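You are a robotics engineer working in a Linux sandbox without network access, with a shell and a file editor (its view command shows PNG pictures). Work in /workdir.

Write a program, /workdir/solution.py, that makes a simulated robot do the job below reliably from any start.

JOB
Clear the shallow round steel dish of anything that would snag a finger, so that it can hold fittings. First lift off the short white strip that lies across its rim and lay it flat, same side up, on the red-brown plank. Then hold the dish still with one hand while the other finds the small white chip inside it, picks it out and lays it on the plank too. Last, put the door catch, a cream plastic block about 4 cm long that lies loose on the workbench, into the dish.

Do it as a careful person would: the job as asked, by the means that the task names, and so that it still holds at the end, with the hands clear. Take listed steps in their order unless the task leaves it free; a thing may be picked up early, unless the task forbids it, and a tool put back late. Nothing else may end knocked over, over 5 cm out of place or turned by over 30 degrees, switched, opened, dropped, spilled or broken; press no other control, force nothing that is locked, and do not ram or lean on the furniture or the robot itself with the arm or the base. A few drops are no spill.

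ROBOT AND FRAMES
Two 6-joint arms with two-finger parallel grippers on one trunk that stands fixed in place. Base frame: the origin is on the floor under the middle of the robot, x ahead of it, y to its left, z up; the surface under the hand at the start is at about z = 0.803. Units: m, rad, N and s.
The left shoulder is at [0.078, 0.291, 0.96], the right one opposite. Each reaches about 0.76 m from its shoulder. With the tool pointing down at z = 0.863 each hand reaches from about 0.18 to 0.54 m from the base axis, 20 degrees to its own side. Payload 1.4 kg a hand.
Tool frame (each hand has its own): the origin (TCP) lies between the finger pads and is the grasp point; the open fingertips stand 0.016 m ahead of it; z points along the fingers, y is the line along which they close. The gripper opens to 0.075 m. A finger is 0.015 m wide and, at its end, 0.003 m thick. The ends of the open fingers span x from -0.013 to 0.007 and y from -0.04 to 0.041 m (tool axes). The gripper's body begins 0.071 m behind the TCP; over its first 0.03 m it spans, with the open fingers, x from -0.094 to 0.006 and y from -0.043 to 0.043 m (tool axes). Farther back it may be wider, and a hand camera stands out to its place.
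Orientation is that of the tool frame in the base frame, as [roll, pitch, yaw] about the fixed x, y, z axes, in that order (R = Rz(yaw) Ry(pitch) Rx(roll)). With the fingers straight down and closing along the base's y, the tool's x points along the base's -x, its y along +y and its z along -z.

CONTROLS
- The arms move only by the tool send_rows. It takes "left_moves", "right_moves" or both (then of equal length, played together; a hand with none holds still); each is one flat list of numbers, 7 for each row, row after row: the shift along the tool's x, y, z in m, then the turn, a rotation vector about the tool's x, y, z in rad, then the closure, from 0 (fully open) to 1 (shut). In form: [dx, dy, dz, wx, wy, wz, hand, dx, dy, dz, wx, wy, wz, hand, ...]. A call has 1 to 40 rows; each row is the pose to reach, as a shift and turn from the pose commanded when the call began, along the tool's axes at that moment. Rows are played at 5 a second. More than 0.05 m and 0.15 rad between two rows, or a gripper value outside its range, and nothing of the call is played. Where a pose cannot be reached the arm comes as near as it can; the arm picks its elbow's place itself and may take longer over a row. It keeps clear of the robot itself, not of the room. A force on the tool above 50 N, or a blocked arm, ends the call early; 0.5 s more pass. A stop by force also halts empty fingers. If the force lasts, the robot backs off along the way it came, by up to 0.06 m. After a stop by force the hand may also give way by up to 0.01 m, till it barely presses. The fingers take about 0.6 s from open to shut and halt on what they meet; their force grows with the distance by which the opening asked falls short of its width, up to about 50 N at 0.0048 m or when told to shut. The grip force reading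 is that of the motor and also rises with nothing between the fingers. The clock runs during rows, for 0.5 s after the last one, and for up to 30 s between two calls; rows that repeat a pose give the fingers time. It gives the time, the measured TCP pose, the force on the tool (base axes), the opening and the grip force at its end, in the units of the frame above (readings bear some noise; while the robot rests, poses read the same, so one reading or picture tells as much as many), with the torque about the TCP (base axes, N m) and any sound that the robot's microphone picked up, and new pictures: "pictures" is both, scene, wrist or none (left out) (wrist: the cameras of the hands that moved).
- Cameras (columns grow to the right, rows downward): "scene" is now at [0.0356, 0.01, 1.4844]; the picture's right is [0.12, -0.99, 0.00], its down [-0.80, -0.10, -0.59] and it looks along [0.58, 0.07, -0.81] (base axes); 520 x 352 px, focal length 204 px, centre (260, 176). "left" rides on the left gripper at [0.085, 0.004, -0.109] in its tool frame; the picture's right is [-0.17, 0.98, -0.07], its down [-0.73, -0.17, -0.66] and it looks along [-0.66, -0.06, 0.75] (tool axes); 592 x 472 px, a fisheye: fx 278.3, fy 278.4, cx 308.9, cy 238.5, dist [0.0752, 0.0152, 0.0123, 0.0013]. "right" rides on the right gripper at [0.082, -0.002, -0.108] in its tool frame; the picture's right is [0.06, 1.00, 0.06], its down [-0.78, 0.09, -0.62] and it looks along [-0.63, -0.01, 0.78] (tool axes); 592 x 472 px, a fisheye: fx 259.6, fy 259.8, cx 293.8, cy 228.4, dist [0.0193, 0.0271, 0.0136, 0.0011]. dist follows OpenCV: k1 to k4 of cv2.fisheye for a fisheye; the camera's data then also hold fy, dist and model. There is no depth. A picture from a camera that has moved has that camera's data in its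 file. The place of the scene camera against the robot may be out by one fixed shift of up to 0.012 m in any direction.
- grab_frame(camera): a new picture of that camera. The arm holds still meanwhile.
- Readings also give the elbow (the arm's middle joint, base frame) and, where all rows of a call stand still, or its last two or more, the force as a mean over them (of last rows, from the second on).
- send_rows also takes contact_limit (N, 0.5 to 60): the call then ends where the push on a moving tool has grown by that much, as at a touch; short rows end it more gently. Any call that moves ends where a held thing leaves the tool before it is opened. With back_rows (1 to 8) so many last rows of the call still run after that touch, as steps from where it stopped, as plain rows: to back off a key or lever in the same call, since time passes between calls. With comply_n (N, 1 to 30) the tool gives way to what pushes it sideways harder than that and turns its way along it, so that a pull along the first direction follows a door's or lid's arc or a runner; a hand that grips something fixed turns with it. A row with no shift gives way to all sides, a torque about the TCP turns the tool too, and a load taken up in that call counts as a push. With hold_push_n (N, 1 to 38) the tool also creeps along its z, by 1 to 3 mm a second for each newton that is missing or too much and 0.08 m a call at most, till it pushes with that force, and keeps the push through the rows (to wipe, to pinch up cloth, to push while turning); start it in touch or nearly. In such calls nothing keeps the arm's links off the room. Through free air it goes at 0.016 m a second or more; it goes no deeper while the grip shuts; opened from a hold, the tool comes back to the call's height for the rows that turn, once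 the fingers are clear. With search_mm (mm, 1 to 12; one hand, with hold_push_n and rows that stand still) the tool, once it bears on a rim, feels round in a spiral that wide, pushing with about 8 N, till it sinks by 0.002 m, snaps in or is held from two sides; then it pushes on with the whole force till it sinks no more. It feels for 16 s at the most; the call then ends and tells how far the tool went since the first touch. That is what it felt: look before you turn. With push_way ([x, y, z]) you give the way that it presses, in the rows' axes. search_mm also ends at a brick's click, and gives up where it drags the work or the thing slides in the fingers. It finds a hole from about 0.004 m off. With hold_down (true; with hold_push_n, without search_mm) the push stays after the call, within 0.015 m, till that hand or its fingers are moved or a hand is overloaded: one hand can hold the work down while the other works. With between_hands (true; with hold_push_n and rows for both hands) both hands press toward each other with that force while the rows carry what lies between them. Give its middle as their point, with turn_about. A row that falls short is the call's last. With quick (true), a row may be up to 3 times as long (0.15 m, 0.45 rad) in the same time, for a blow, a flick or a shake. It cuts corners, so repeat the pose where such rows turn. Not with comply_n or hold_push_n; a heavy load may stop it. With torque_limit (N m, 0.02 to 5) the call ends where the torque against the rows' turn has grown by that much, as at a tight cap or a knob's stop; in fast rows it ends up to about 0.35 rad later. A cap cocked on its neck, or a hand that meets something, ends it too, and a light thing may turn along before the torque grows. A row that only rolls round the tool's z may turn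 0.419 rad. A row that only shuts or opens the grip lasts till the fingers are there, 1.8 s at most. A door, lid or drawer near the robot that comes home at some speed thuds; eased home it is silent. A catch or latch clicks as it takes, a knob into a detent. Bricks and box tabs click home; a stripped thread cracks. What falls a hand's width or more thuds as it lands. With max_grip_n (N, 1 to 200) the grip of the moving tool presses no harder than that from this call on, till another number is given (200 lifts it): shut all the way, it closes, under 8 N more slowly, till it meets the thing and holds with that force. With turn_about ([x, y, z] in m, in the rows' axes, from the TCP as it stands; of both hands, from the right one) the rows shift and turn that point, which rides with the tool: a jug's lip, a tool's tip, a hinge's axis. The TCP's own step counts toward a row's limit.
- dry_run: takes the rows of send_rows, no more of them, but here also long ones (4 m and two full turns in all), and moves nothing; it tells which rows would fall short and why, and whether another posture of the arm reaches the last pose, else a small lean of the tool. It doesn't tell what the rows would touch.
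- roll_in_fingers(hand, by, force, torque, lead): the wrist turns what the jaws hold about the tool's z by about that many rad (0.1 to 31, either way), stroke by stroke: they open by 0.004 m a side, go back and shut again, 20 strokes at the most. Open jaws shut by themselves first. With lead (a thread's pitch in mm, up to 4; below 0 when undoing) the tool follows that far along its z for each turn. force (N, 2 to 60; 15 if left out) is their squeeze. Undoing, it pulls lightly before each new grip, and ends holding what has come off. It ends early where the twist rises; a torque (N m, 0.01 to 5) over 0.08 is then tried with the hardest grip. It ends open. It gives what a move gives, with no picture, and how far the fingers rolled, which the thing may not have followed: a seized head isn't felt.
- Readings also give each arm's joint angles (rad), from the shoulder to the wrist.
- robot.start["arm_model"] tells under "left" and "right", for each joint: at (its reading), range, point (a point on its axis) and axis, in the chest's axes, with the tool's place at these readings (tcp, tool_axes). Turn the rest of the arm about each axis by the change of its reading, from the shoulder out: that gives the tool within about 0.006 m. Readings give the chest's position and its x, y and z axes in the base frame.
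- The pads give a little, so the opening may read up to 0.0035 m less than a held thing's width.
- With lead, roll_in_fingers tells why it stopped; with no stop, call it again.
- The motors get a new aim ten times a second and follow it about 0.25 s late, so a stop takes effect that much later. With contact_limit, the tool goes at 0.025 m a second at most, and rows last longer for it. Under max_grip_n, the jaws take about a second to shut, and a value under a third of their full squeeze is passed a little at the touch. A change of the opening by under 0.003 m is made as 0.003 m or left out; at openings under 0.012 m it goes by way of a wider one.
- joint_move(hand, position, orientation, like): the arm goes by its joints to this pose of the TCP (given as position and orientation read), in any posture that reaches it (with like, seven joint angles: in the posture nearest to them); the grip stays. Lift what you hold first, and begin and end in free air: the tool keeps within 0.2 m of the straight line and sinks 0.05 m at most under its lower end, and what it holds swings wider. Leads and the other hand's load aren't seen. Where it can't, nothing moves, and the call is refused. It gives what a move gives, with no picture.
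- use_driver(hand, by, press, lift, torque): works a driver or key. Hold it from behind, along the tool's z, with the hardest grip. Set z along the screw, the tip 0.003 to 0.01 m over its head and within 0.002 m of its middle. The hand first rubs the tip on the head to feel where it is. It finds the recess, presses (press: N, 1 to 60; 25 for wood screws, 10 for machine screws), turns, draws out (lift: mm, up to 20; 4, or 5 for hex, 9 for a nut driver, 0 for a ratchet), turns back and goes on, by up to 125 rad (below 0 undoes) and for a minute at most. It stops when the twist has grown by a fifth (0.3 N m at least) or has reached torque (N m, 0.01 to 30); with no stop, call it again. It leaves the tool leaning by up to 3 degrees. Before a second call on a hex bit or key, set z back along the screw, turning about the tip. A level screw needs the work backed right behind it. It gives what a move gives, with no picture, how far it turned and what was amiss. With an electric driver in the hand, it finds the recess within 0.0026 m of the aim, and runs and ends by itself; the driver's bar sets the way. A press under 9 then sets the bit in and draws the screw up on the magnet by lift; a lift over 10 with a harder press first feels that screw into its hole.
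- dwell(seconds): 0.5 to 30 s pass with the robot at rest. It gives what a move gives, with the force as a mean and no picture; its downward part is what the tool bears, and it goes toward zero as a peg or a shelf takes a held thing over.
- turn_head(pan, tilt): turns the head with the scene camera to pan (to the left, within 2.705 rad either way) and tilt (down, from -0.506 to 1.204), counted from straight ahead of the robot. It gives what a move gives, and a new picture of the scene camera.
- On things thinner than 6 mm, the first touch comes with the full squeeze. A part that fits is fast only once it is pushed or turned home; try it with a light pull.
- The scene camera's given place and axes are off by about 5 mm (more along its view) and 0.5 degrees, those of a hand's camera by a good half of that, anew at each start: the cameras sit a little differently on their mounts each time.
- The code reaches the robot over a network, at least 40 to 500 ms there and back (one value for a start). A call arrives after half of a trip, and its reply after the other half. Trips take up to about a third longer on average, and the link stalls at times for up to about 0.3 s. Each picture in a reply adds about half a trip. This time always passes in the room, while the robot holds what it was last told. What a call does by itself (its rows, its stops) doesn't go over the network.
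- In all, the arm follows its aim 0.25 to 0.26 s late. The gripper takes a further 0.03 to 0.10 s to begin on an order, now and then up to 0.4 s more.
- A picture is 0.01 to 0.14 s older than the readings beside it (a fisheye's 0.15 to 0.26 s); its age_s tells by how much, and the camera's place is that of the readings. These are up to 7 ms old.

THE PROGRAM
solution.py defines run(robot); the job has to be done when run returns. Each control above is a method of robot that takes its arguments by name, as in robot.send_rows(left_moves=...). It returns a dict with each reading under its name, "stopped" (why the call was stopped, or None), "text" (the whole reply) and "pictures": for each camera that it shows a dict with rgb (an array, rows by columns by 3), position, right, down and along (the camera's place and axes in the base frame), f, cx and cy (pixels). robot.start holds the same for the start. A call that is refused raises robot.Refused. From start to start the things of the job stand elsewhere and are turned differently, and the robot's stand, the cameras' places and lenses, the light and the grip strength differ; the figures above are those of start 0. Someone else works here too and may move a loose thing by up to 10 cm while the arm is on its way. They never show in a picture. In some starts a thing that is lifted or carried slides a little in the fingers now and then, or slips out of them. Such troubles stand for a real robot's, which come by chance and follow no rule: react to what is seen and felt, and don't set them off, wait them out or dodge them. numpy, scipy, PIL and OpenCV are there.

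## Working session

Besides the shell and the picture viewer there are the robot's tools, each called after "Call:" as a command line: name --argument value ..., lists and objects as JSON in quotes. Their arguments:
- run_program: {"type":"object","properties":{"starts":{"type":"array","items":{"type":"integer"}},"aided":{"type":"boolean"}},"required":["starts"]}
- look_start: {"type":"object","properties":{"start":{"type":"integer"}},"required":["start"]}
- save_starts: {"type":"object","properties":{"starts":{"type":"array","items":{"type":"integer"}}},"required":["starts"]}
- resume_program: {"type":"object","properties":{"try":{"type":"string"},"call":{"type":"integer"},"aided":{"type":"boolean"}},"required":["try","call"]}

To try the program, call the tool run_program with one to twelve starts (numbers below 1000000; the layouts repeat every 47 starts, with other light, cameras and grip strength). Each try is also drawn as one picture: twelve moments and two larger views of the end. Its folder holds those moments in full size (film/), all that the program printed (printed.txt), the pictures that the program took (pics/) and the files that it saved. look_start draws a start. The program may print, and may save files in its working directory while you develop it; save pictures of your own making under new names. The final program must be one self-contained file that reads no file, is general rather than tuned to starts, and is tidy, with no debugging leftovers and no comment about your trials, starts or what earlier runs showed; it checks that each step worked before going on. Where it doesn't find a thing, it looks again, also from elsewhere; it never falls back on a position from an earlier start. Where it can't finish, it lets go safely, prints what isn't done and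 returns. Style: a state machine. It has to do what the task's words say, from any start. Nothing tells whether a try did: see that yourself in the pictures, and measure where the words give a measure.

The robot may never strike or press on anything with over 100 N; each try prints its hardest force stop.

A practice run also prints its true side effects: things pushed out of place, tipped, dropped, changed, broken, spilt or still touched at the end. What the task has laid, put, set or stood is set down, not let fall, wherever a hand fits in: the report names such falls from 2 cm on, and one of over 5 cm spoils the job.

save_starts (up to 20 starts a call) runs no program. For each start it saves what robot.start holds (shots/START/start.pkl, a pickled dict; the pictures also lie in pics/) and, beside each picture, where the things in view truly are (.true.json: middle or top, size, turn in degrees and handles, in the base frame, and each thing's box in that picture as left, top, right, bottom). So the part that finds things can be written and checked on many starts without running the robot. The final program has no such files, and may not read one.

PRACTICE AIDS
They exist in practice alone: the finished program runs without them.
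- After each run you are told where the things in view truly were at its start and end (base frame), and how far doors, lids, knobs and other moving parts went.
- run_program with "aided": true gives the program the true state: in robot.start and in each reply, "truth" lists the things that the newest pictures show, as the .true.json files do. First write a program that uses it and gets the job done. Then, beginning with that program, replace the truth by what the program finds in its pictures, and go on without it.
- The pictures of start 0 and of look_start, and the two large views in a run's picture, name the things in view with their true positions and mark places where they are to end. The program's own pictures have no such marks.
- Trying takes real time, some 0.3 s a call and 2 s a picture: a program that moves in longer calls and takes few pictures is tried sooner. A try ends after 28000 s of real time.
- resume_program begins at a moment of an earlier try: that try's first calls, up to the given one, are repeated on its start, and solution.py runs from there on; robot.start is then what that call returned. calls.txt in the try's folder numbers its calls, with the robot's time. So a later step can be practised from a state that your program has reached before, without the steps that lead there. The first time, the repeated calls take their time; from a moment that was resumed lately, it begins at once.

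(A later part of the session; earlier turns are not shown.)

```bash
cd /workdir && awk '/== locate strip/{f=1} /== carry strip/{f=0} f' runs/023_start39/dev.txt | grep -v " pic \|TRUTH chip" | cut -c1-150 | grep -v "move . to .* h \(1[0-9][0-9]\|9[0-9]\)\."; echo ------; awk '/== locate strip/{f=1} /== carry strip/{f=0} f' runs/023_start86/dev.txt | grep "cand.*strip\|FOUND strip\|TRUTH strip\|TRUTH dish\|==\|still" | cut -c1-150
```

```text
== locate strip call 39 cpu 5
      cand [44] dish 0.94 [529.  21.] -0 f0 | 0.07 [478. -14.] -0 f0 | 0.07 [478. -14.] -0 f0
      cand [46] dish 0.91 [528.  20.] -0 f0 | 0.91 [528.  20.] 0 f0 | 0.91 [528.  20.] 0 f0
   FOUND dish xy [528.1  20. ] yaw 0.0 size [130.9 130.9  36.2] foot 0.0 slope 0.00  ERR [4.1 0. ] yaw -6.0
      cand [46] strip 0.26 [556.  30.] 55 f36 | 0.34 [546.  46.] 88 f36 | 0.28 [541.  47.] 94 f36
      cand [44] strip 0.45 [515.  -6.] 93 f36 | 0.21 [543.  22.] 77 f36 | 0.25 [521.  46.] 124 f36
      cand [48] strip 0.29 [569.  -8.] 16 f36 | 0.32 [530. -23.] 122 f36 | 0.25 [547. -22.] 104 f36
      cand [50] strip 0.54 [501.  47.] 96 f36 | 0.26 [560.  -1.] 10 f36 | 0.28 [529.  -5.] 130 f36
   #51 move r to [455.5 -41.3] h 88.3 ang [-59.6  -0.   15. ] err [-0.8 -1.1 -3.1] [-0.3  0.5 -0.1] F [-5.0, -1.5, -0.2] w 75.1 t 141
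   #53 move r to [522.5  33.6] h 81.9 ang [-58.7   0.   30. ] err [ 0.4 -0.7 -1.4] [ 0.   0.  -0.2] F [-2.6, -2.8, 0.3] w 75.1 t 145
   #55 move r to [596.1 -51.9] h 81.9 ang [-69.9  -0.   30. ] err [-0.4 -1.4 -2.6] [-0.2  0.1 -0.3] F [-6.3, -2.2, -0.7] w 75.1 t 148
   #57 move r to [ 528.4 -131.2] h 88.2 ang [-73.5   0.   15. ] err [ 0.3  0.4 -2.7] [ 0.1  0.3 -0. ] F [4.4, 0.7, 0.3] w 75.1 t 152
      cand [52, 54, 56, 58] strip 1.00 [527.  20.] 95 f0
   FOUND strip xy [526.9  19.7] yaw 95.2 size [170.8  20.    6. ] foot 0.0 slope 0.00  ERR [ 2.9 -0.3] yaw -0.8
== hold_dish strip call 58 cpu 8
      cand [61] dish 0.80 [525.  20.] -0 f6 | 0.10 [498.  -7.] -0 f6 | 0.10 [498.  -7.] -0 f6
      cand [63] dish 1.00 [526.  19.] -0 f6 | 1.00 [526.  19.] 0 f6 | 1.00 [526.  19.] 0 f6
   FOUND dish xy [526.1  19.4] yaw 0.0 size [128.  128.   35.4] foot 6.0 slope 0.00  ERR [ 2.1 -0.6] yaw -6.0
   #64 move l to [507.1  92.5] h 80.1 ang [ 13.  -0. -30.] err [-0.5 -0.9 -1.7] [ 0.3  0.4 -0.2] F [-6.7, 0.3, -0.7] w 29.2 t 173
      still dish True before 0.90 0.88 after 0.89 0.85 shift [-0.7  2.1]
   #66 move l to [507.1  92.5] h 48.2 ang [ 13.  -0. -30.] err [ 0.1 -0.7 -0.8] [ 0.2 -0.  -0.1] F [-0.3, -0.7, 1.9] w 29.2 t 176
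   #66 settle l to [507.1  92.5] h 48.2 ang [ 13.  -0. -30.] err [ 0.1 -0.7 -0.8] [ 0.2 -0.  -0.1] F [-0.3, -0.7, 1.9] w 29.2 t 176
   #68 settle l to [509.6  81.7] h 29.2 ang [ 13.  -0. -30.] err [-0.6 -0.7 -1.6] [ 0.1  0.2 -0.2] F [-6.2, 1.6, 0.6] w 29.2 t 181
   #69 grip l [0.0135] w 13.3 gf 0.1 F [-2.6, 1.1, -0.3] at [510.2  80.9 840.9]
   #70 grip l [0.0085] w 8.5 gf 0.0 F [-6.5, 0.9, 0.4] at [509.5  80.2 841.1]
      TRUTH dish [0.524, 0.019, 0.824] 95.0 tilt 0 [0.806, 0.841] 
   #71 grip l [0.005] w 5.2 gf 0.1 F [-3.4, 1.1, 0.2] at [509.9  80.  841.2]
      TRUTH dish [0.523, 0.019, 0.824] 95.0 tilt 0 [0.806, 0.841] 
   #72 grip l [0.0015] w 3.3 gf 12.8 F [-1.8, 0.5, 1.6] at [510.   79.9 840.9]
      TRUTH strip [0.523, 0.02, 0.804] 96.0 tilt 0 [0.801, 0.807] 
== locate strip call 73 cpu 9
      cand [75] dish 0.98 [526.  17.] -0 f6 | 0.11 [490.  -5.] -0 f6 | 0.11 [490.  -5.] -0 f6
      TRUTH strip [0.524, 0.02, 0.804] 95.0 tilt 0 [0.801, 0.807] 
      cand [77] dish 1.00 [526.  19.] -0 f6 | 1.00 [526.  19.] -0 f6 | 1.00 [526.  19.] -0 f6
   FOUND dish xy [525.6  18.3] yaw -0.0 size [127.9 127.9  35.4] foot 6.0 slope 0.00  ERR [ 2.6 -0.7] yaw -5.0
      TRUTH strip [0.523, 0.02, 0.804] 95.0 tilt 0 [0.801, 0.807] 
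   #78 move r to [476.9 -32.8] h 88.1 ang [-39.8  -0.   15. ] err [-0.9 -0.2 -1.7] [-0.2  0.4 -0. ] F [3.3, 2.6, -0.4] w 75.1 t 201
   #82 move r to [592.6 -52.3] h 81.7 ang [-69.8  -0.   30. ] err [-1.9 -1.8 -2.9] [-0.2  0.3 -0.1] F [-0.8, -0.2, -1.4] w 75.1 t 209
   #84 move r to [ 527.5 -129. ] h 88.0 ang [-73.2  -0.   15. ] err [-1.  -0.3 -3.5] [ 0.   0.4 -0.1] F [3.5, 1.6, -1.6] w 75.1 t 212
      cand [79, 81, 83, 85] strip 1.00 [527.  19.] 95 f0
   FOUND strip xy [526.9  19.5] yaw 95.2 size [171.1  20.1   6. ] foot 0.0 slope 0.00  ERR [ 3.9 -0.5] yaw 0.2
== take strip call 85 cpu 11
      TRUTH strip [0.524, 0.02, 0.804] 95.0 tilt 0 [0.801, 0.807] 
   #86 move r to [534.1 -60.4] h 59.8 ang [95.2 36.   0. ] err [ 2.  -2.9 -1.9] [-0.2  0.2 -0.5] F [-1.5, -0.2, 0.9] w 40.0 t 221
      still strip True before 0.26 1.00 after 0.25 1.00 shift [ 2.8 -3.8]
   #88 move r to [534.1 -60.4] h 15.8 ang [95.2 36.   0. ] err [-0.4 -0.3 -1.2] [-0.1  0.1  0.3] F [0.8, -0.2, 1.4] w 40.0 t 224
   #88 settle r to [534.1 -60.4] h 15.8 ang [95.2 36.   0. ] err [-0.4 -0.3 -1.2] [-0.1  0.1  0.3] F [0.8, -0.2, 1.4] w 40.0 t 224
      TRUTH strip [0.523, 0.02, 0.804] 95.0 tilt 0 [0.801, 0.807] 
   #95 touch r to [534.1 -60.4] h -0.2 ang [95.2 36.   0. ] err [-0.3  0.6  0.8] [ 0.1 -0.   0.2] F [0.0, -1.6, 3.3] w 40.0 t 235
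      TRUTH strip [0.524, 0.02, 0.804] 96.0 tilt 0 [0.801, 0.807] 
      TRUTH dish [0.524, 0.02, 0.824] 95.0 tilt 0 [0.806, 0.842] 
   #96 grip r [0.0111, 25.0] w 18.5 gf 21.6 F [-0.3, -1.9, 3.4] at [533.9 -59.1 817.1]
== draw_out strip call 96 cpu 11
      TRUTH strip [0.422, -0.02, 0.804] 95.0 tilt 0 [0.801, 0.807] 
      TRUTH dish [0.523, 0.019, 0.824] 95.0 tilt 0 [0.806, 0.841] 
   #97 move r to [433.3 -99.6] h 2.5 ang [95.2 36.   0. ] err [-1.1 -0.8 -0.9] [0.1 0.2 0.1] F [3.3, 0.9, -1.4] w 18.5 t 245
== set_down strip call 97 cpu 11
      TRUTH strip [0.423, -0.02, 0.809] 95.0 tilt 1 [0.806, 0.813] 
      TRUTH dish [0.523, 0.019, 0.823] 95.0 tilt 0 [0.806, 0.841] 
   #98 move r to [433.3 -99.6] h 10.5 ang [95.2 36.   0. ] err [-1.4 -0.9 -3.2] [-0.1  0.6 -0. ] F [0.7, -0.7, -2.2] w 18.5 t 247
      TRUTH dish [0.523, 0.02, 0.823] 95.0 tilt 0 [0.805, 0.841] 
      TRUTH dish [0.523, 0.02, 0.823] 95.0 tilt 1 [0.805, 0.841] 
      TRUTH strip [0.423, -0.02, 0.81] 95.0 tilt 1 [0.807, 0.813] 
      TRUTH strip [0.426, -0.019, 0.81] 95.0 tilt 0 [0.807, 0.812] 
      TRUTH strip [0.426, -0.018, 0.81] 95.0 tilt 0 [0.807, 0.813] 
      TRUTH strip [0.427, -0.018, 0.81] 95.0 tilt 1 [0.806, 0.813] 
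      TRUTH strip [0.427, -0.018, 0.809] 95.0 tilt 1 [0.806, 0.812] 
      TRUTH strip [0.428, -0.018, 0.808] 95.0 tilt 1 [0.805, 0.811] 
      TRUTH strip [0.428, -0.018, 0.807] 95.0 tilt 1 [0.803, 0.81] 
      TRUTH strip [0.428, -0.018, 0.804] 95.0 tilt 1 [0.801, 0.807] 
      TRUTH strip [0.429, -0.018, 0.804] 95.0 tilt 1 [0.801, 0.807] 
   #110 touch r to [433.3 -99.6] h 0.5 ang [95.2 36.   0. ] err [4.3 1.8 0.6] [ 0.5 -1.1  0. ] F [-0.6, -0.4, 2.3] w 18.5 t 263
      TRUTH strip [0.429, -0.018, 0.804] 95.0 tilt 0 [0.801, 0.807] 
   #111 grip r [0.0305] w 30.3 gf 0.0 F [0.2, 0.0, 2.7] at [439.6 -97.2 817.8]
   #112 move r to [439.6 -97.2] h 60.4 ang [95.2 36.5 -1.7] err [-0.3 -0.  -2. ] [-0.2  0.3  0. ] F [-0.3, -0.3, -2.2] w 30.3 t 268
== free_dish strip call 112 cpu 11
      TRUTH dish [0.523, 0.021, 0.818] 95.0 tilt 0 [0.801, 0.836] 
   #113 grip l [0.03] w 29.2 gf 0.0 F [3.0, 0.0, -1.5] at [509.3  79.7 841.8]
   #114 move l to [506.5  91.9] h 49.7 ang [ 13.2  -0.1 -29.9] err [-0.5 -0.7 -3.3] [ 0.3  0.2 -0. ] F [1.4, -0.9, -1.4] w 29.2 t 273
   #115 move l to [506.   91.1] h 68.5 ang [ 13.2  -0.2 -29.5] err [-0.8  0.1 -3.3] [ 0.   0.1 -0. ] F [0.4, -0.4, -1.8] w 29.2 t 275
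== locate strip call 115 cpu 12
      cand [119] dish 1.00 [526.  20.] -0 f0 | 0.03 [503. -20.] 0 f0 | 0.03 [503. -20.] 0 f0
      cand [121] dish 0.79 [526.  19.] 0 f0 | 0.79 [526.  19.] 0 f0 | 0.79 [526.  19.] 0 f0
   FOUND dish xy [526.2  19.3] yaw -0.0 size [128.1 128.1  35.5] foot 0.0 slope 0.00  ERR [ 3.2 -1.7] yaw -5.0
      cand [121] strip 1.00 [433. -18.] 95 f0 | 0.38 [435. -48.] 95 f0 | 0.49 [462.   6.] 147 f0
      cand [119] strip 1.00 [432. -18.] 95 f0 | 1.00 [432. -18.] 95 f0 | 0.15 [411. -32.] 15 f0
   FOUND strip xy [432.6 -17.9] yaw 95.0 size [171.1  20.4   6. ] foot 0.0 slope 0.00  ERR [3.6 0.1] yaw -0.0
== take strip call 121 cpu 12
   #122 move r to [433.8 -31.8] h 59.8 ang [95. 15.  0.] err [ 0.1 -0.3 -0.2] [-0.   0.   0.4] F [4.2, 3.4, 0.7] w 40.0 t 296
      still strip True before 1.00 1.00 after 1.00 1.00 shift [-0.5 -0.6]
   #124 move r to [433.8 -31.8] h 15.8 ang [95. 15.  0.] err [-0.2 -0.7 -0.8] [-0.2  0.2  0.2] F [0.3, 0.0, 1.5] w 40.0 t 299
   #124 settle r to [433.8 -31.8] h 15.8 ang [95. 15.  0.] err [-0.2 -0.7 -0.8] [-0.2  0.2  0.2] F [0.3, 0.0, 1.5] w 40.0 t 299
   #131 touch r to [433.8 -31.8] h -0.1 ang [95. 15.  0.] err [1.6 1.3 0.2] [ 0.1 -0.1  0.2] F [2.1, 1.6, 4.1] w 40.0 t 310
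      TRUTH strip [0.431, -0.017, 0.804] 95.0 tilt 0 [0.801, 0.807] 
   #132 grip r [0.0114, 25.0] w 18.5 gf 22.1 F [0.2, 0.0, 3.9] at [434.4 -30.9 816.9]
== locate strip call 143 cpu 13
      still plank True before 1.00 0.68 after 1.00 0.70 shift [0.1 2.5]
      cand [148] strip 1.00 [ 498. -213.] 11 f18 | 0.24 [ 465. -220.] 11 f18 | 1.00 [ 498. -213.] 11 f18
      cand [150] strip 1.00 [ 498. -213.] 11 f18 | 1.00 [ 498. -213.] 11 f18 | 0.38 [ 495. -214.] 11 f18
   FOUND strip xy [ 498.1 -213.2] yaw 11.3 size [170.6  20.    6. ] foot 17.7 slope 0.00  ERR [ 2.1 -1.2] yaw -0.7
== hold_dish chip call 150 cpu 14
      cand [153] dish 0.90 [524.  21.] 0 f0 | 0.08 [494.  -8.] -0 f0 | 0.08 [494.  -8.] -0 f0
      cand [155] dish 1.00 [525.  19.] -0 f0 | 1.00 [525.  19.] 0 f0 | 1.00 [525.  19.] 0 f0
   FOUND dish xy [525.1  20. ] yaw 0.0 size [128.5 128.5  35.6] foot 0.0 slope 0.00  ERR [ 2.1 -1. ] yaw -5.0
   #156 move l to [506.1  93.4] h 80.1 ang [ 13.  -0. -30.] err [-0.2 -0.4 -1.4] [0.2 0.2 0.2] F [-4.8, 0.7, -0.5] w 29.2 t 374
      still dish True before 1.00 0.90 after 1.00 0.88 shift [-0.4  1.8]
   #158 move l to [506.1  93.4] h 42.3 ang [ 13.  -0. -30.] err [ 0.3 -0.6 -1.1] [-0.1  0.  -0.1] F [-0.6, -0.4, 2.3] w 29.2 t 377
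   #158 settle l to [506.1  93.4] h 42.3 ang [ 13.  -0. -30.] err [ 0.3 -0.6 -1.1] [-0.1  0.  -0.1] F [-0.6, -0.4, 2.3] w 29.2 t 377
   #160 settle l to [508.6  82.7] h 23.2 ang [ 13.  -0. -30.] err [ 0.4  0.2 -0.3] [-0.  -0.2 -0.1] F [-0.7, 0.4, 2.1] w 29.2 t 382
   #161 grip l [0.0135] w 13.3 gf 0.1 F [1.2, 0.4, 1.2] at [509.1  82.9 835.5]
   #162 grip l [0.0085] w 8.9 gf 0.1 F [-0.4, -0.1, 0.1] at [509.1  82.9 835.4]
      TRUTH dish [0.523, 0.023, 0.818] 95.0 tilt 0 [0.801, 0.836] 
   #163 grip l [0.005] w 5.6 gf 0.0 F [-1.3, 1.2, 1.1] at [509.2  83.  835.3]
   #164 grip l [0.0015] w 3.3 gf 15.9 F [-1.4, 1.7, 0.5] at [509.2  83.  835.3]
      TRUTH dish [0.522, 0.023, 0.819] 95.0 tilt 0 [0.801, 0.836] 
== locate chip call 165 cpu 15
      cand [167] dish 1.00 [525.  22.] -0 f0 | 0.11 [493.  -9.] -0 f0 | 0.11 [493.  -9.] -0 f0
      cand [169] dish 1.00 [525.  23.] 0 f0 | 1.00 [525.  23.] 0 f0 | 1.00 [525.  23.] 0 f0
   FOUND dish xy [524.8  22.4] yaw 0.0 size [127.9 127.9  35.4] foot 0.0 slope 0.00  ERR [ 2.8 -0.6] yaw -5.0
      cand [169] chip 1.00 [527.  -0.] 5 f4 | 0.44 [539. -24.] 72 f4 | 0.26 [558.  22.] -3 f4
      cand [167] chip 1.00 [527.  -0.] 6 f4 | 0.12 [538.   1.] 11 f4 | 0.21 [538. -13.] 66 f4
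   FOUND chip xy [526.8  -0.3] yaw 5.5 size [18.  18.2  3. ] foot 4.0 slope 0.00  ERR [ 3.8 -0.3] yaw -0.5
== take chip call 169 cpu 15
   #170 move r to [527.1  -8.2] h 59.8 ang [90.5 27.   0. ] err [-3.9 -2.6 -7.3] [-0.7  0.7 -0.1] F [2.7, 1.5, 1.2] w 35.2 t 407
      still dish True before 0.55 0.69 after 0.54 0.71 shift [ 1.1 -2.2]
   #172 move r to [527.1  -8.2] h 16.8 ang [90.5 27.   0. ] err [-0.4 -1.1 -2.3] [-0.2  0.1 -0.2] F [6.3, 3.5, -0.3] w 35.2 t 411
   #177 settle r to [527.1  -8.2] h 16.8 ang [90.5 27.   0. ] err [-1.4 -0.5 -0.6] [-0.1  0.3  0.1] F [-2.3, -0.8, -1.9] w 35.2 t 420
      TRUTH dish [0.522, 0.023, 0.818] 95.0 tilt 0 [0.801, 0.836] 
   #182 touch r to [527.1  -8.2] h 4.0 ang [90.5 27.   0. ] err [-0.1  1.   0.1] [-0.1  0.2  0.1] F [-1.8, -1.9, 2.1] w 35.2 t 428
      TRUTH dish [0.523, 0.024, 0.818] 95.0 tilt 0 [0.801, 0.836] 
   #183 grip r [0.009, 25.0] w 17.0 gf 21.6 F [1.7, 0.4, 1.4] at [528.8  -5.1 820.9]
== carry chip call 183 cpu 16
   #184 move r to [528.9  -4.9] h 51.8 ang [90.4 27.   0. ] err [-4.  -1.8 -0.9] [-0.   0.1  0. ] F [2.0, -0.4, -2.0] w 17.0 t 434
   #184 settle r to [528.9  -4.9] h 51.8 ang [90.4 27.   0. ] err [-4.  -1.8 -0.9] [-0.   0.1  0. ] F [2.0, -0.4, -2.0] w 17.0 t 434
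   #185 move r to [ 618.6 -190.2] h 51.8 ang [26.5 27.   0. ] err [ 1.2 -0.4  1.8] [-0.  -0.4  0. ] F [4.3, 1.3, 1.5] w 17.0 t 438
      still plank True before 1.00 0.78 after 1.00 0.82 shift [0.7 1.1]
== set_down chip call 186 cpu 16
   #187 move r to [ 618.6 -190.2] h 27.5 ang [26.5 27.   0. ] err [-2.2 -0.6 -3. ] [-0.   0.4 -0. ] F [-4.9, -0.5, 0.2] w 17.0 t 442
   #194 touch r to [ 618.6 -190.2] h 17.5 ang [26.5 27.   0. ] err [ 1.8  0.1 -0.4] [ 0.1 -0.5  0. ] F [5.3, -0.1, 4.0] w 17.0 t 451
   #195 grip r [0.029] w 28.9 gf 0.1 F [1.5, 0.3, -0.1] at [ 620.6 -190.1  835.5]
   #196 move r to [ 620.6 -190.1] h 59.9 ang [26.4 27.6 -0.1] err [0.3 0.3 3.4] [ 0.2 -0.3 -0.2] F [-3.3, -0.8, -1.1] w 28.9 t 456
== locate chip call 196 cpu 16
      still plank True before 1.00 0.80 after 1.00 0.82 shift [1.  1.4]
      TRUTH dish [0.523, 0.023, 0.818] 95.0 tilt 0 [0.801, 0.836] 
   #198 move r to [ 576.9 -137.8] h 71.9 ang [111.3  -0.  -15. ] err [-0.5 -0.  -2.5] [-0.2  0.3 -0. ] F [5.7, 2.1, 0.0] w 75.1 t 462
      cand [199] chip 1.00 [ 625. -188.] 26 f18 | 0.15 [ 601. -228.] 12 f18 | 0.13 [ 628. -213.] 26 f18
   #200 move r to [ 593.2 -196.9] h 88.3 ang [ 91.2  10.  -15. ] err [-0.7 -0.  -2.3] [-0.2  0.3 -0. ] F [5.2, 1.4, 0.8] w 75.1 t 465
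      cand [201] chip 1.00 [ 626. -188.] 27 f18 | 0.13 [ 635. -183.] 28 f18 | 0.12 [ 622. -178.] 21 f18
   FOUND chip xy [ 625.5 -187.7] yaw 25.9 size [18.2 18.1  3. ] foot 17.7 slope 0.00  ERR [ 2.5 -1.7] yaw -0.1
== free_dish door catch call 201 cpu 16
   #202 grip l [0.03] w 29.6 gf 0.0 F [-0.2, 0.2, -0.9] at [509.1  82.7 835.9]
   #203 move l to [506.1  94.8] h 43.4 ang [ 13.1   0.2 -29.8] err [-2.5 -0.1 -5.4] [0.2 0.8 0. ] F [0.2, -0.5, -1.3] w 29.6 t 470
   #204 move l to [503.7  94.7] h 68.6 ang [ 13.6  -0.6 -29.4] err [-1.   0.7 -2.1] [ 0.1  0.1 -0. ] F [-0.7, -0.2, -1.9] w 29.6 t 473
== locate door catch call 204 cpu 16
      cand [208] dish 0.92 [526.  23.] -0 f0 | 0.07 [500. -12.] -0 f0 | 0.07 [500. -12.] -0 f0
      cand [210] dish 1.00 [526.  22.] 0 f0 | 1.00 [526.  22.] -0 f0 | 1.00 [526.  22.] -0 f0
   FOUND dish xy [525.6  22.5] yaw -0.0 size [128.6 128.6  35.6] foot 0.0 slope 0.00  ERR [ 2.6 -0.5] yaw -5.0
      cand [213] door catch 1.00 [535. 246.] 113 f0 | 0.77 [691. 218.] -10 f0 | 0.89 [537. 245.] 156 f0 | 1.00 [534. 246.] 89 f0 | 0.43 [594. 351.] 54
      cand [215] door catch 1.00 [535. 246.] 117 f0 | 1.00 [535. 246.] 118 f0 | 1.00 [535. 246.] 117 f0
   #216 move l to [538.2 265.9] h 69.3 ang [93.8 -0.   0. ] err [-0.9  1.3 -0.6] [ 0.1  0.3 -0.3] F [-7.3, 1.0, -1.2] w 75.1 t 510
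      cand [217] door catch 1.00 [533. 245.] 117 f0 | 1.00 [533. 245.] 117 f0 | 1.00 [533. 245.] 117 f0
   FOUND door catch xy [533.8 245.4] yaw 117.8 size [42.5 19.6 22. ] foot 0.0 slope 0.00  ERR [4.8 1.4] yaw -0.2
== take door catch call 217 cpu 18
      TRUTH catch [0.504, 0.189, 0.813] -152.0 tilt 0 [0.801, 0.824] 
   #218 move l to [533.7 245.6] h 59.8 ang [-62.2  15.    0. ] err [-2.1  1.  -1.3] [ 0.   0.5 -0. ] F [-1.0, 0.4, -0.8] w 35.2 t 518
      still door catch False before 0.02 1.00 after 0.02 1.00 shift [12.4 -0.8]
!! TROUBLE take Trouble('the door catch is no longer where it was')
== recover door catch call 219 cpu 18
== locate door catch call 219 cpu 18
      cand [221] dish 0.80 [526.  23.] -0 f0 | 0.08 [495.  -5.] -0 f0 | 0.08 [495.  -5.] -0 f0
      cand [223] dish 1.00 [527.  24.] 0 f0 | 1.00 [527.  24.] -0 f0 | 1.00 [527.  24.] -0 f0
   FOUND dish xy [526.7  23.8] yaw -0.0 size [128.7 128.7  35.6] foot 0.0 slope 0.00  ERR [3.7 0.8] yaw -5.0
   #224 move l to [510.6 183.6] h 79.4 ang [-106.2   -0.     0. ] err [-2.4 -0.8 -4.4] [ 0.2  0.7 -0.4] F [-3.4, 1.6, -0.7] w 75.1 t 531
      cand [225] door catch 0.27 [501. 199.] 38 f0 | 0.24 [495. 195.] 210 f0 | 0.48 [504. 200.] 67 f0
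      cand [227] door catch 0.38 [505. 199.] 117 f0 | 0.26 [496. 206.] 165 f0 | 0.19 [510. 213.] 22 f0
      cand [227] door catch 1.00 [510. 190.] 117 f0 | 1.00 [510. 190.] 117 f0 | 1.00 [510. 190.] 117 f0
      cand [227] door catch 1.00 [510. 190.] 117 f0 | 1.00 [510. 190.] 117 f0 | 0.38 [505. 199.] 116 f0
      cand [225] door catch 1.00 [510. 190.] 116 f0 | 0.85 [513. 189.] 101 f0 | 1.00 [510. 190.] 117 f0
   FOUND door catch xy [509.6 189.9] yaw 116.6 size [42.5 19.8 22. ] foot 0.0 slope 0.00  ERR [5.6 0.9] yaw -1.4
== take door catch call 227 cpu 20
   #228 move l to [509.5 190.1] h 59.8 ang [-63.4  15.    0. ] err [ 0.1 -0.8 -0.8] [ 0.2  0.1 -0.1] F [-5.9, 1.3, -0.3] w 35.2 t 539
      still door catch True before 1.00 1.00 after 0.38 1.00 shift [-5.4 10.9]
   #230 move l to [509.5 190.1] h 31.8 ang [-63.4  15.    0. ] err [-0.5 -0.7 -0.8] [0.1 0.3 0. ] F [0.0, -0.2, 1.0] w 35.2 t 542
   #230 settle l to [509.5 190.1] h 31.8 ang [-63.4  15.    0. ] err [-0.5 -0.7 -0.8] [0.1 0.3 0. ] F [0.0, -0.2, 1.0] w 35.2 t 542
   #234 settle l to [509.5 190.1] h 5.1 ang [-63.4  15.    0. ] err [-0.8  0.5  0.3] [0.1 0.3 0. ] F [-1.8, 0.8, -1.0] w 35.2 t 551
   #235 grip l [0.0108, 25.0] w 21.1 gf 21.1 F [-1.2, 0.2, 0.1] at [508.9 190.  822.9]
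== carry door catch call 235 cpu 20
      TRUTH catch [0.503, 0.19, 0.861] -152.0 tilt 0 [0.85, 0.873] 
   #236 move l to [508.9 190. ] h 57.4 ang [-63.2  15.    0. ] err [-1.2  0.  -3.5] [ 0.1  0.3 -0. ] F [0.7, 0.0, -2.4] w 21.1 t 557
   #236 settle l to [508.9 190. ] h 57.4 ang [-63.2  15.    0. ] err [-1.2  0.  -3.5] [ 0.1  0.3 -0. ] F [0.7, 0.0, -2.4] w 21.1 t 557
      TRUTH catch [0.508, 0.04, 0.86] -120.0 tilt 0 [0.849, 0.872] 
   #237 move l to [515.9  34.5] h 57.4 ang [-30.  15.   0.] err [-7.5  4.7 -1.5] [ 0.1  0.  -0.3] F [-4.3, 4.2, -0.7] w 21.1 t 561
      still dish True before 1.00 0.81 after 1.00 0.79 shift [-3.1  0.4]
== set_down door catch call 238 cpu 21
      TRUTH catch [0.514, 0.035, 0.823] -119.0 tilt 0 [0.812, 0.835] 
   #239 move l to [515.9  34.5] h 19.1 ang [-30.  15.   0.] err [-1.2 -0.2 -2. ] [-0.   0.2  0. ] F [0.7, 0.0, 1.9] w 21.1 t 565
      TRUTH catch [0.514, 0.035, 0.816] -119.0 tilt 0 [0.805, 0.828] 
   #242 touch l to [515.9  34.5] h 9.1 ang [-30.  15.   0.] err [-0.5  0.1  0.4] [ 0.3  0.2 -0.1] F [6.0, -4.0, 5.5] w 21.1 t 570
   #243 grip l [0.0331] w 32.9 gf 0.1 F [4.0, -2.1, 3.0] at [515.   34.7 822.4]
   #244 move l to [515.   34.7] h 59.8 ang [-30.2  14.6   0.1] err [-7.2  4.2 -1.5] [ 0.1 -0.2 -0.2] F [4.6, -3.1, -1.1] w 32.9 t 574
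== locate door catch call 244 cpu 21
      cand [246] dish 0.92 [526.  24.] 0 f0 | 0.06 [503. -11.] 0 f0 | 0.06 [503. -11.] 0 f0
      cand [248] dish 0.88 [526.  23.] -0 f0 | 0.88 [526.  23.] 0 f0 | 0.88 [526.  23.] 0 f0
   FOUND dish xy [525.9  23.7] yaw -0.0 size [128.7 128.7  35.7] foot 0.0 slope 0.00  ERR [2.9 0.7] yaw -5.0
      cand [248] door catch 0.79 [517.  36.] 148 f4 | 0.21 [480.  10.] 63 f4 | 0.55 [533.  34.] 19 f4
      cand [246] door catch 1.00 [518.  36.] 150 f4 | 1.00 [518.  36.] 150 f4 | 1.00 [517.  35.] 147 f4
   FOUND door catch xy [517.6  36.2] yaw 148.7 size [42.9 19.2 22. ] foot 4.0 slope 0.00  ERR [3.6 1.2] yaw -2.3
== review None call 248 cpu 22
      still strip True before 1.00 1.00 after 1.00 1.00 shift [-1.5  2.2]
      still plank True before 0.99 1.00 after 1.00 1.00 shift [0.9 0.4]
      still chip True before 1.00 1.00 after 1.00 1.00 shift [-0.3  0.6]
      still plank True before 0.99 1.00 after 1.00 1.00 shift [0.9 0.4]
      still door catch True before 0.80 1.00 after 0.75 1.00 shift [0.3 0.8]
      still dish True before 1.00 1.00 after 1.00 1.00 shift [-1.8 -1.6]
------
== locate strip call 37 cpu 5
      cand [42] strip 0.34 [569.  -8.] 14 f36 | 0.33 [533. -24.] 124 f36 | 0.17 [517. -17.] 120 f36
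      cand [40] strip 0.42 [518.  -6.] 93 f36 | 0.21 [547.  22.] 76 f36 | 0.19 [561. -24.] 19 f36
      cand [44] strip 0.24 [518.  42.] 97 f36 | 0.21 [554. -22.] 26 f36 | 0.24 [556. -16.] -3 f36
      cand [46] strip 0.16 [508.  56.] 72 f36 | 0.27 [513.  14.] 95 f36 | 0.26 [521.  42.] 86 f36
      cand [48, 50, 52, 54] strip 1.00 [529.  19.] 95 f0
   FOUND strip xy [529.2  19.1] yaw 95.1 size [171.4  20.1   6. ] foot 0.0 slope 0.00  ERR [ 5.2 -0.9] yaw -0.9
== hold_dish strip call 54 cpu 9
      still dish True before 0.90 0.90 after 0.89 0.85 shift [-1.   1.9]
      TRUTH dish [0.524, 0.021, 0.824] 96.0 tilt 1 [0.806, 0.842] 
      TRUTH dish [0.523, 0.02, 0.824] 95.0 tilt 0 [0.806, 0.842] 
      TRUTH dish [0.522, 0.021, 0.825] 95.0 tilt 0 [0.807, 0.842] 
== locate strip call 70 cpu 10
      TRUTH dish [0.522, 0.021, 0.824] 95.0 tilt 0 [0.806, 0.843] 
      cand [76, 78, 80, 82] strip 1.00 [529.  19.] 95 f0
   FOUND strip xy [528.9  18.9] yaw 95.1 size [171.3  20.1   6. ] foot 0.0 slope 0.00  ERR [ 4.9 -1.1] yaw -0.9
== take strip call 82 cpu 12
      TRUTH dish [0.522, 0.021, 0.824] 95.0 tilt 1 [0.806, 0.843] 
      still strip True before 0.25 1.00 after 0.31 0.90 shift [ 8.5 -3.7]
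      TRUTH dish [0.522, 0.021, 0.825] 95.0 tilt 1 [0.806, 0.843] 
      TRUTH dish [0.522, 0.021, 0.824] 95.0 tilt 1 [0.806, 0.843] 
      TRUTH strip [0.525, 0.02, 0.804] 96.0 tilt 0 [0.801, 0.807] 
      TRUTH dish [0.523, 0.021, 0.824] 96.0 tilt 0 [0.806, 0.842] 
== draw_out strip call 90 cpu 12
      TRUTH strip [0.422, -0.02, 0.804] 96.0 tilt 1 [0.801, 0.807] 
      TRUTH dish [0.523, 0.021, 0.824] 95.0 tilt 0 [0.806, 0.842] 
== set_down strip call 91 cpu 12
      TRUTH strip [0.422, -0.02, 0.811] 96.0 tilt 1 [0.808, 0.814] 
      TRUTH strip [0.424, -0.021, 0.808] 96.0 tilt 1 [0.805, 0.811] 
      TRUTH dish [0.523, 0.021, 0.824] 95.0 tilt 1 [0.806, 0.842] 
      TRUTH strip [0.424, -0.021, 0.806] 96.0 tilt 0 [0.803, 0.81] 
      TRUTH strip [0.424, -0.021, 0.804] 96.0 tilt 0 [0.801, 0.807] 
      TRUTH strip [0.424, -0.02, 0.804] 96.0 tilt 0 [0.801, 0.807] 
      TRUTH strip [0.425, -0.02, 0.804] 96.0 tilt 0 [0.801, 0.807] 
      TRUTH dish [0.522, 0.021, 0.824] 95.0 tilt 1 [0.806, 0.842] 
      TRUTH strip [0.424, -0.02, 0.804] 95.0 tilt 0 [0.801, 0.807] 
      TRUTH strip [0.423, -0.02, 0.804] 95.0 tilt 0 [0.801, 0.807] 
      TRUTH dish [0.523, 0.021, 0.824] 95.0 tilt 1 [0.806, 0.842] 
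== free_dish strip call 99 cpu 12
      TRUTH dish [0.522, 0.021, 0.818] 95.0 tilt 0 [0.801, 0.836] 
== locate strip call 102 cpu 12
      cand [108] strip 1.00 [429. -21.] 94 f0 | 0.27 [431. -44.] 94 f0 | 0.20 [462.   2.] 150 f0
      cand [106] strip 1.00 [429. -21.] 94 f0 | 1.00 [429. -21.] 94 f0 | 1.00 [429. -21.] 94 f0
   FOUND strip xy [428.8 -21.1] yaw 94.2 size [171.3  20.5   6. ] foot 0.0 slope 0.00  ERR [ 5.8 -1.1] yaw -0.8
== take strip call 108 cpu 13
      still strip True before 1.00 1.00 after 1.00 1.00 shift [-0.7 -0.2]
      TRUTH strip [0.424, -0.02, 0.804] 94.0 tilt 0 [0.801, 0.807] 
== locate strip call 129 cpu 14
      still plank True before 1.00 0.70 after 1.00 0.70 shift [-3.5  0.7]
      cand [134] strip 1.00 [ 504. -212.] 11 f18 | 1.00 [ 504. -212.] 11 f18 | 0.24 [ 529. -207.] 11 f18
      cand [136] strip 1.00 [ 504. -213.] 11 f18 | 1.00 [ 504. -213.] 11 f18 | 0.21 [ 488. -227.] 169 f18
   FOUND strip xy [ 504.1 -212.4] yaw 11.0 size [170.8  20.1   6. ] foot 17.7 slope 0.00  ERR [ 4.1 -2.4] yaw -0.0
== hold_dish chip call 136 cpu 14
      still dish True before 1.00 0.88 after 1.00 0.90 shift [-0.6  1.7]
      TRUTH dish [0.522, 0.023, 0.818] 95.0 tilt 0 [0.801, 0.836] 
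== locate chip call 151 cpu 15
== take chip call 157 cpu 17
      still dish True before 0.43 0.73 after 0.51 0.75 shift [ 1.7 -2.3]
      TRUTH dish [0.521, 0.023, 0.818] 95.0 tilt 0 [0.801, 0.836] 
      TRUTH dish [0.521, 0.023, 0.819] 95.0 tilt 0 [0.801, 0.836] 
== carry chip call 168 cpu 17
      still plank True before 1.00 0.85 after 1.00 0.85 shift [-4.  -1.8]
== set_down chip call 171 cpu 17
== locate chip call 179 cpu 17
      still plank True before 1.00 0.85 after 1.00 0.85 shift [-0.8 -1.2]
== free_dish door catch call 184 cpu 18
      TRUTH dish [0.521, 0.023, 0.818] 95.0 tilt 0 [0.801, 0.836] 
== locate door catch call 187 cpu 18
== take door catch call 204 cpu 20
      still door catch True before 1.00 1.00 after 1.00 1.00 shift [ 1. -0.]
== carry door catch call 210 cpu 21
      still dish True before 1.00 0.79 after 1.00 0.79 shift [-2.4  1.7]
== set_down door catch call 213 cpu 21
== locate door catch call 221 cpu 21
== review None call 227 cpu 23
      still strip True before 1.00 1.00 after 1.00 1.00 shift [-1.9  2. ]
      still plank True before 1.00 1.00 after 1.00 1.00 shift [-1.  -1.1]
      still chip True before 1.00 1.00 after 1.00 1.00 shift [-0.5  1.1]
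      still plank True before 1.00 1.00 after 1.00 1.00 shift [-1.  -1.1]
      still door catch True before 0.37 1.00 after 0.62 1.00 shift [12.6  0.6]
      still dish True before 1.00 1.00 after 1.00 1.00 shift [-2.3 -0.8]
```

View /workdir/runs/023_start39/film.png

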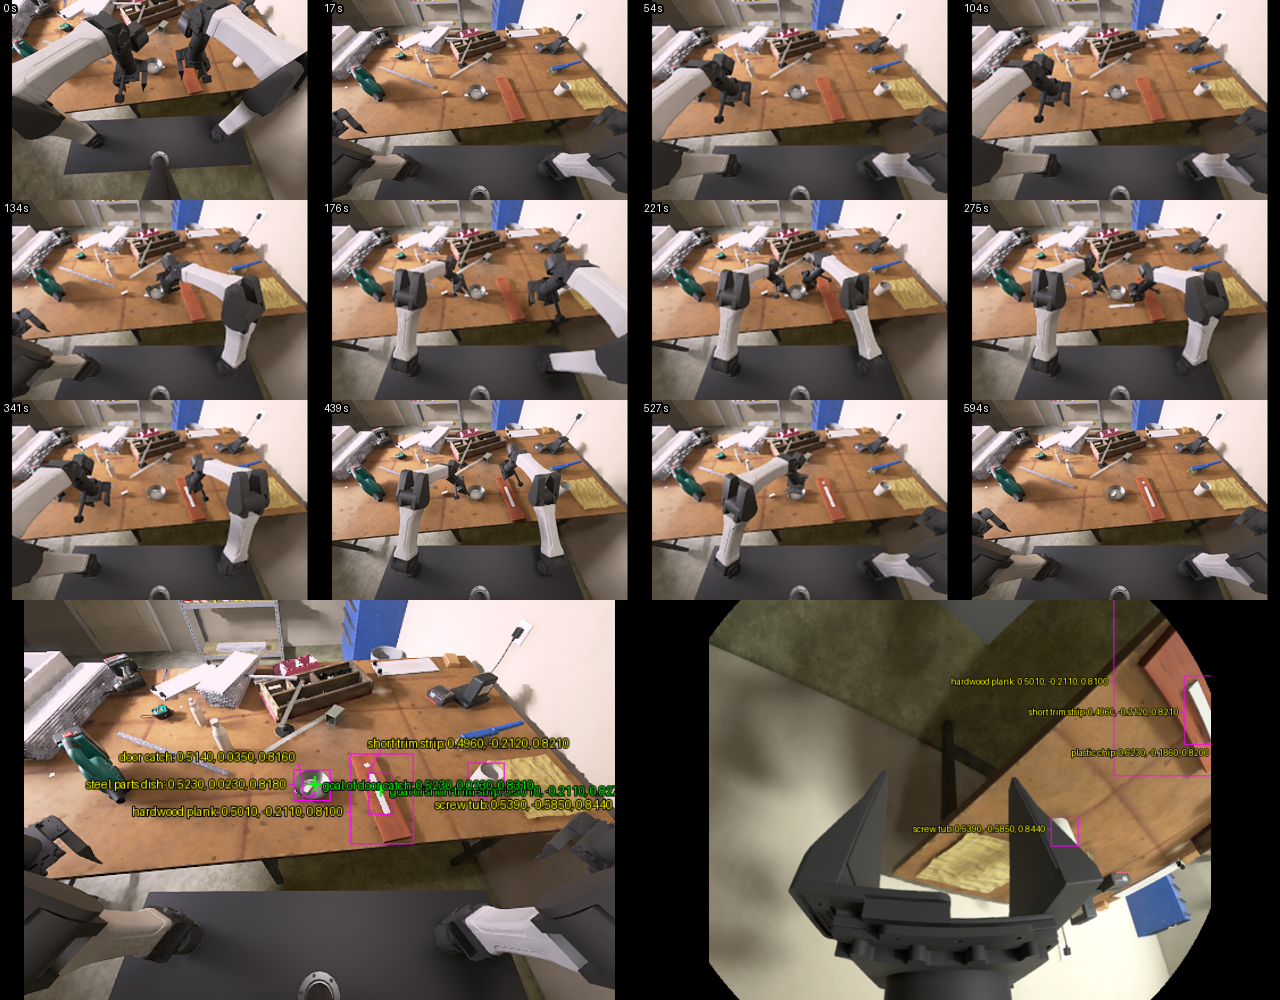

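```bash
cd /workdir && cat dev/build.sh && wc -l parts/*.py && diff -r dev/parts_021 parts | head -400
```

```text
#!/bin/sh
# build.sh [final] : writes solution.py (with the development hooks unless "final")
cd /workdir
if [ "$1" = final ]; then cat parts/*.py > solution.py; else cat parts/*.py dev/hooks.py $@ > solution.py; fi
python -c "import ast;ast.parse(open('solution.py').read())" && wc -l solution.py
  327 parts/10_geometry.py
  265 parts/20_calibration.py
  309 parts/30_things.py
  315 parts/40_motion.py
  184 parts/50_planning.py
  148 parts/60_finding.py
  256 parts/70_job.py
 1804 total
diff -r dev/parts_021/30_things.py parts/30_things.py
10a11,12
>     under_dish = False
> 
37a40
>     ALONG_SIDES = np.tile(np.linspace(-0.75, 0.75, PER_SIDE), 4)
48c51
<         along = np.tile(np.linspace(-0.75, 0.75, self.PER_SIDE), 4)[:, None]
---
>         along = self.ALONG_SIDES[:, None]
79a83,90
> class CoveredBlock(Block):
>     """A block on which the dish stands, so that only its ends show."""
> 
>     under_dish = True
>     NEAR_END = np.linspace(0.78, 0.92, Block.PER_SIDE // 2)
>     ALONG_SIDES = np.tile(np.r_[Block.ALONG_SIDES[:Block.PER_SIDE], -NEAR_END, NEAR_END], 2)
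> 
> 
112a124,128
>     def body(self):
>         """Points round the rim and the foot (z above the bench)."""
>         rim, outward, _ = self.outline()
>         return np.vstack([rim, at_height(self.xy, self.foot) + outward * self.FLOOR_SHARE * self.radius])
> 
115a132
> COVERED_STRIP = CoveredBlock(STRIP.name, STRIP.size, STRIP.cue, STRIP.contrast, 0.003)
123a141,144
>     @property
>     def strip_is_covered(self):
>         return self.get(STRIP.name, STRIP).under_dish
> 
127,128c148,149
<         wall = (1 - dish.FLOOR_SHARE) * dish.radius
<         on_dish = np.interp(dish.margin(points), (0, 0.004, wall), (dish.top, dish.top, dish.FLOOR), left=0)
---
>         wall, floor = (1 - dish.FLOOR_SHARE) * dish.radius, dish.foot + dish.FLOOR
>         on_dish = np.interp(dish.margin(points), (0, 0.004, wall), (dish.top, dish.top, floor), left=0)
133c154,156
<         if thing.name in (DISH.name, PLANK.name):
---
>         if thing.name == DISH.name:
>             return thing.at(thing.xy, foot=STRIP.top if self.strip_is_covered else 0.0)
>         if thing.name == PLANK.name or thing.under_dish:
diff -r dev/parts_021/50_planning.py parts/50_planning.py
69c69
<         tried = set()
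---
>         tried, goal = set(), self.drawing_out if thing.under_dish else self.setting_down
72c72
<             if attitude not in tried and self.setting_down(grasp):
---
>             if attitude not in tried and goal(grasp):
84c84,85
<         side, lean, along, gap, skew, tilt = combinations(*choices, degrees(-20, 20, 5), degrees(0, 51, 3))
---
>         tilts = degrees(-21 if thing.under_dish else 0, 51, 3)
>         side, lean, along, gap, skew, tilt = combinations(*choices, degrees(-20, 20, 5), tilts)
103c104,105
<         cost[(level == ground) & ((np.abs(lean) > 0.01) | (off_middle > 0.36))] = np.inf
---
>         misses = (np.abs(lean) > 0.01) | ((0.5 - off_middle) * length < 0.0025) | (ground > top - 0.002)
>         cost[(level == ground) & misses] = np.inf
152a155,168
>         return None
> 
>     def drawing_out(self, grasp):
>         """The grasped strip as it will lie once it is drawn out from under the dish."""
>         strip, dish = grasp.thing, self.things[DISH.name]
>         side, along = combinations((-1, 1), (0.01, 0.02, 0.03))
>         outward = np.sign(strip.local(grasp.position)[0]) * heading(strip.yaw)
>         middles = (at_height(strip.xy, 0) + np.outer(along, outward)
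>                    + np.outer(side * (dish.radius + 0.04), np.cross(UP, outward)))
>         positions, tools = self.carrying(grasp, middles, np.full(len(side), strip.yaw), 0.0)
>         for k in self.ranked(grasp.arm, positions, tools, 50 * (middles[:, 0] - along), grasp.opening, strip.name):
>             goal = STRIP.at(middles[k], strip.yaw)
>             if self.things.ground(goal.body()).max() == 0:
>                 return goal
diff -r dev/parts_021/60_finding.py parts/60_finding.py
28c28
<         """The view with the other white things blanked out."""
---
>         """The view with the other white things blanked out, and the dish if it stands on the thing."""
32a33,35
>         if thing.under_dish:
>             dish = self.things[DISH.name]
>             view.hide(dish.at(dish.xy, foot=thing.top).body() + self.rig.bench_z * UP, 1)
69c72
<     def examine(self, arm, thing, patience):
---
>     def examine(self, arm, thing):
72c75
<         tried, good, misses = [], [], 0
---
>         tried, good, misses, patience = [], [], 0, 2 if thing.inside else 1
88a92,101
>     def examine_ends(self, arm, strip):
>         """The strip under the dish, as measured by its ends in views from all round; or None."""
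>         spots = strip.xy + heading(SIDE[arm.hand] * degrees(180, 450, 90))[:, :2] * strip.size[0] / 2
>         looks = [self.look_at(arm, CHIP.at(spot)) for spot in spots]
>         views = [self.without_others(view, strip) for view in looks if view]
>         if not views:
>             return None
>         merit, found = candidates(strip, views, self.rig.bench_z, strip.xy - 0.015, strip.xy + 0.015, 1)[0]
>         return found if merit > GOOD_MERIT else None
> 
93a107,108
>             if kind is STRIP and self.things[DISH.name].margin(last.xy) > 0:
>                 yield COVERED_STRIP.at(self.things[DISH.name].xy)
105c120
<             found = self.examine(arm, guess, patience=2 if guess.inside else 1)
---
>             found = self.examine_ends(arm, guess) if guess.under_dish else self.examine(arm, guess)
diff -r dev/parts_021/70_job.py parts/70_job.py
26a27,30
>     @property
>     def needs_hold(self):
>         return self.step is not None and (self.step.kind is CHIP or self.things.strip_is_covered)
> 
64,66c68,69
<         needs_hold = self.step is not None and self.step.kind is CHIP
<         if needs_hold != self.holding_dish:
<             return self.hold_dish if needs_hold else self.free_dish
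---
>         if self.needs_hold != self.holding_dish:
>             return self.hold_dish if self.needs_hold else self.free_dish
111c114
<         return self.take
---
>         return self.take if self.needs_hold == self.holding_dish else self.choose_step
136c139,148
<         return self.carry
---
>         return self.draw_out if thing.under_dish else self.carry
> 
>     def draw_out(self):
>         """Slide a strip on which the dish stands out from under it, to be taken anew by its middle."""
>         self.goal = self.planner.drawing_out(self.grasp)
>         if self.goal is None:
>             raise Trouble("there is no room to draw the strip out")
>         self.arm.move(*self.planner.carrying(self.grasp, self.goal.xy, self.goal.yaw, 0.002), 0.005)
>         self.check_grip()
>         return self.set_down
162c174
<         return self.locate
---
>         return self.choose_step
180c192
<             return self.carry
---
>             return self.draw_out if self.grasp.thing.under_dish else self.carry
```

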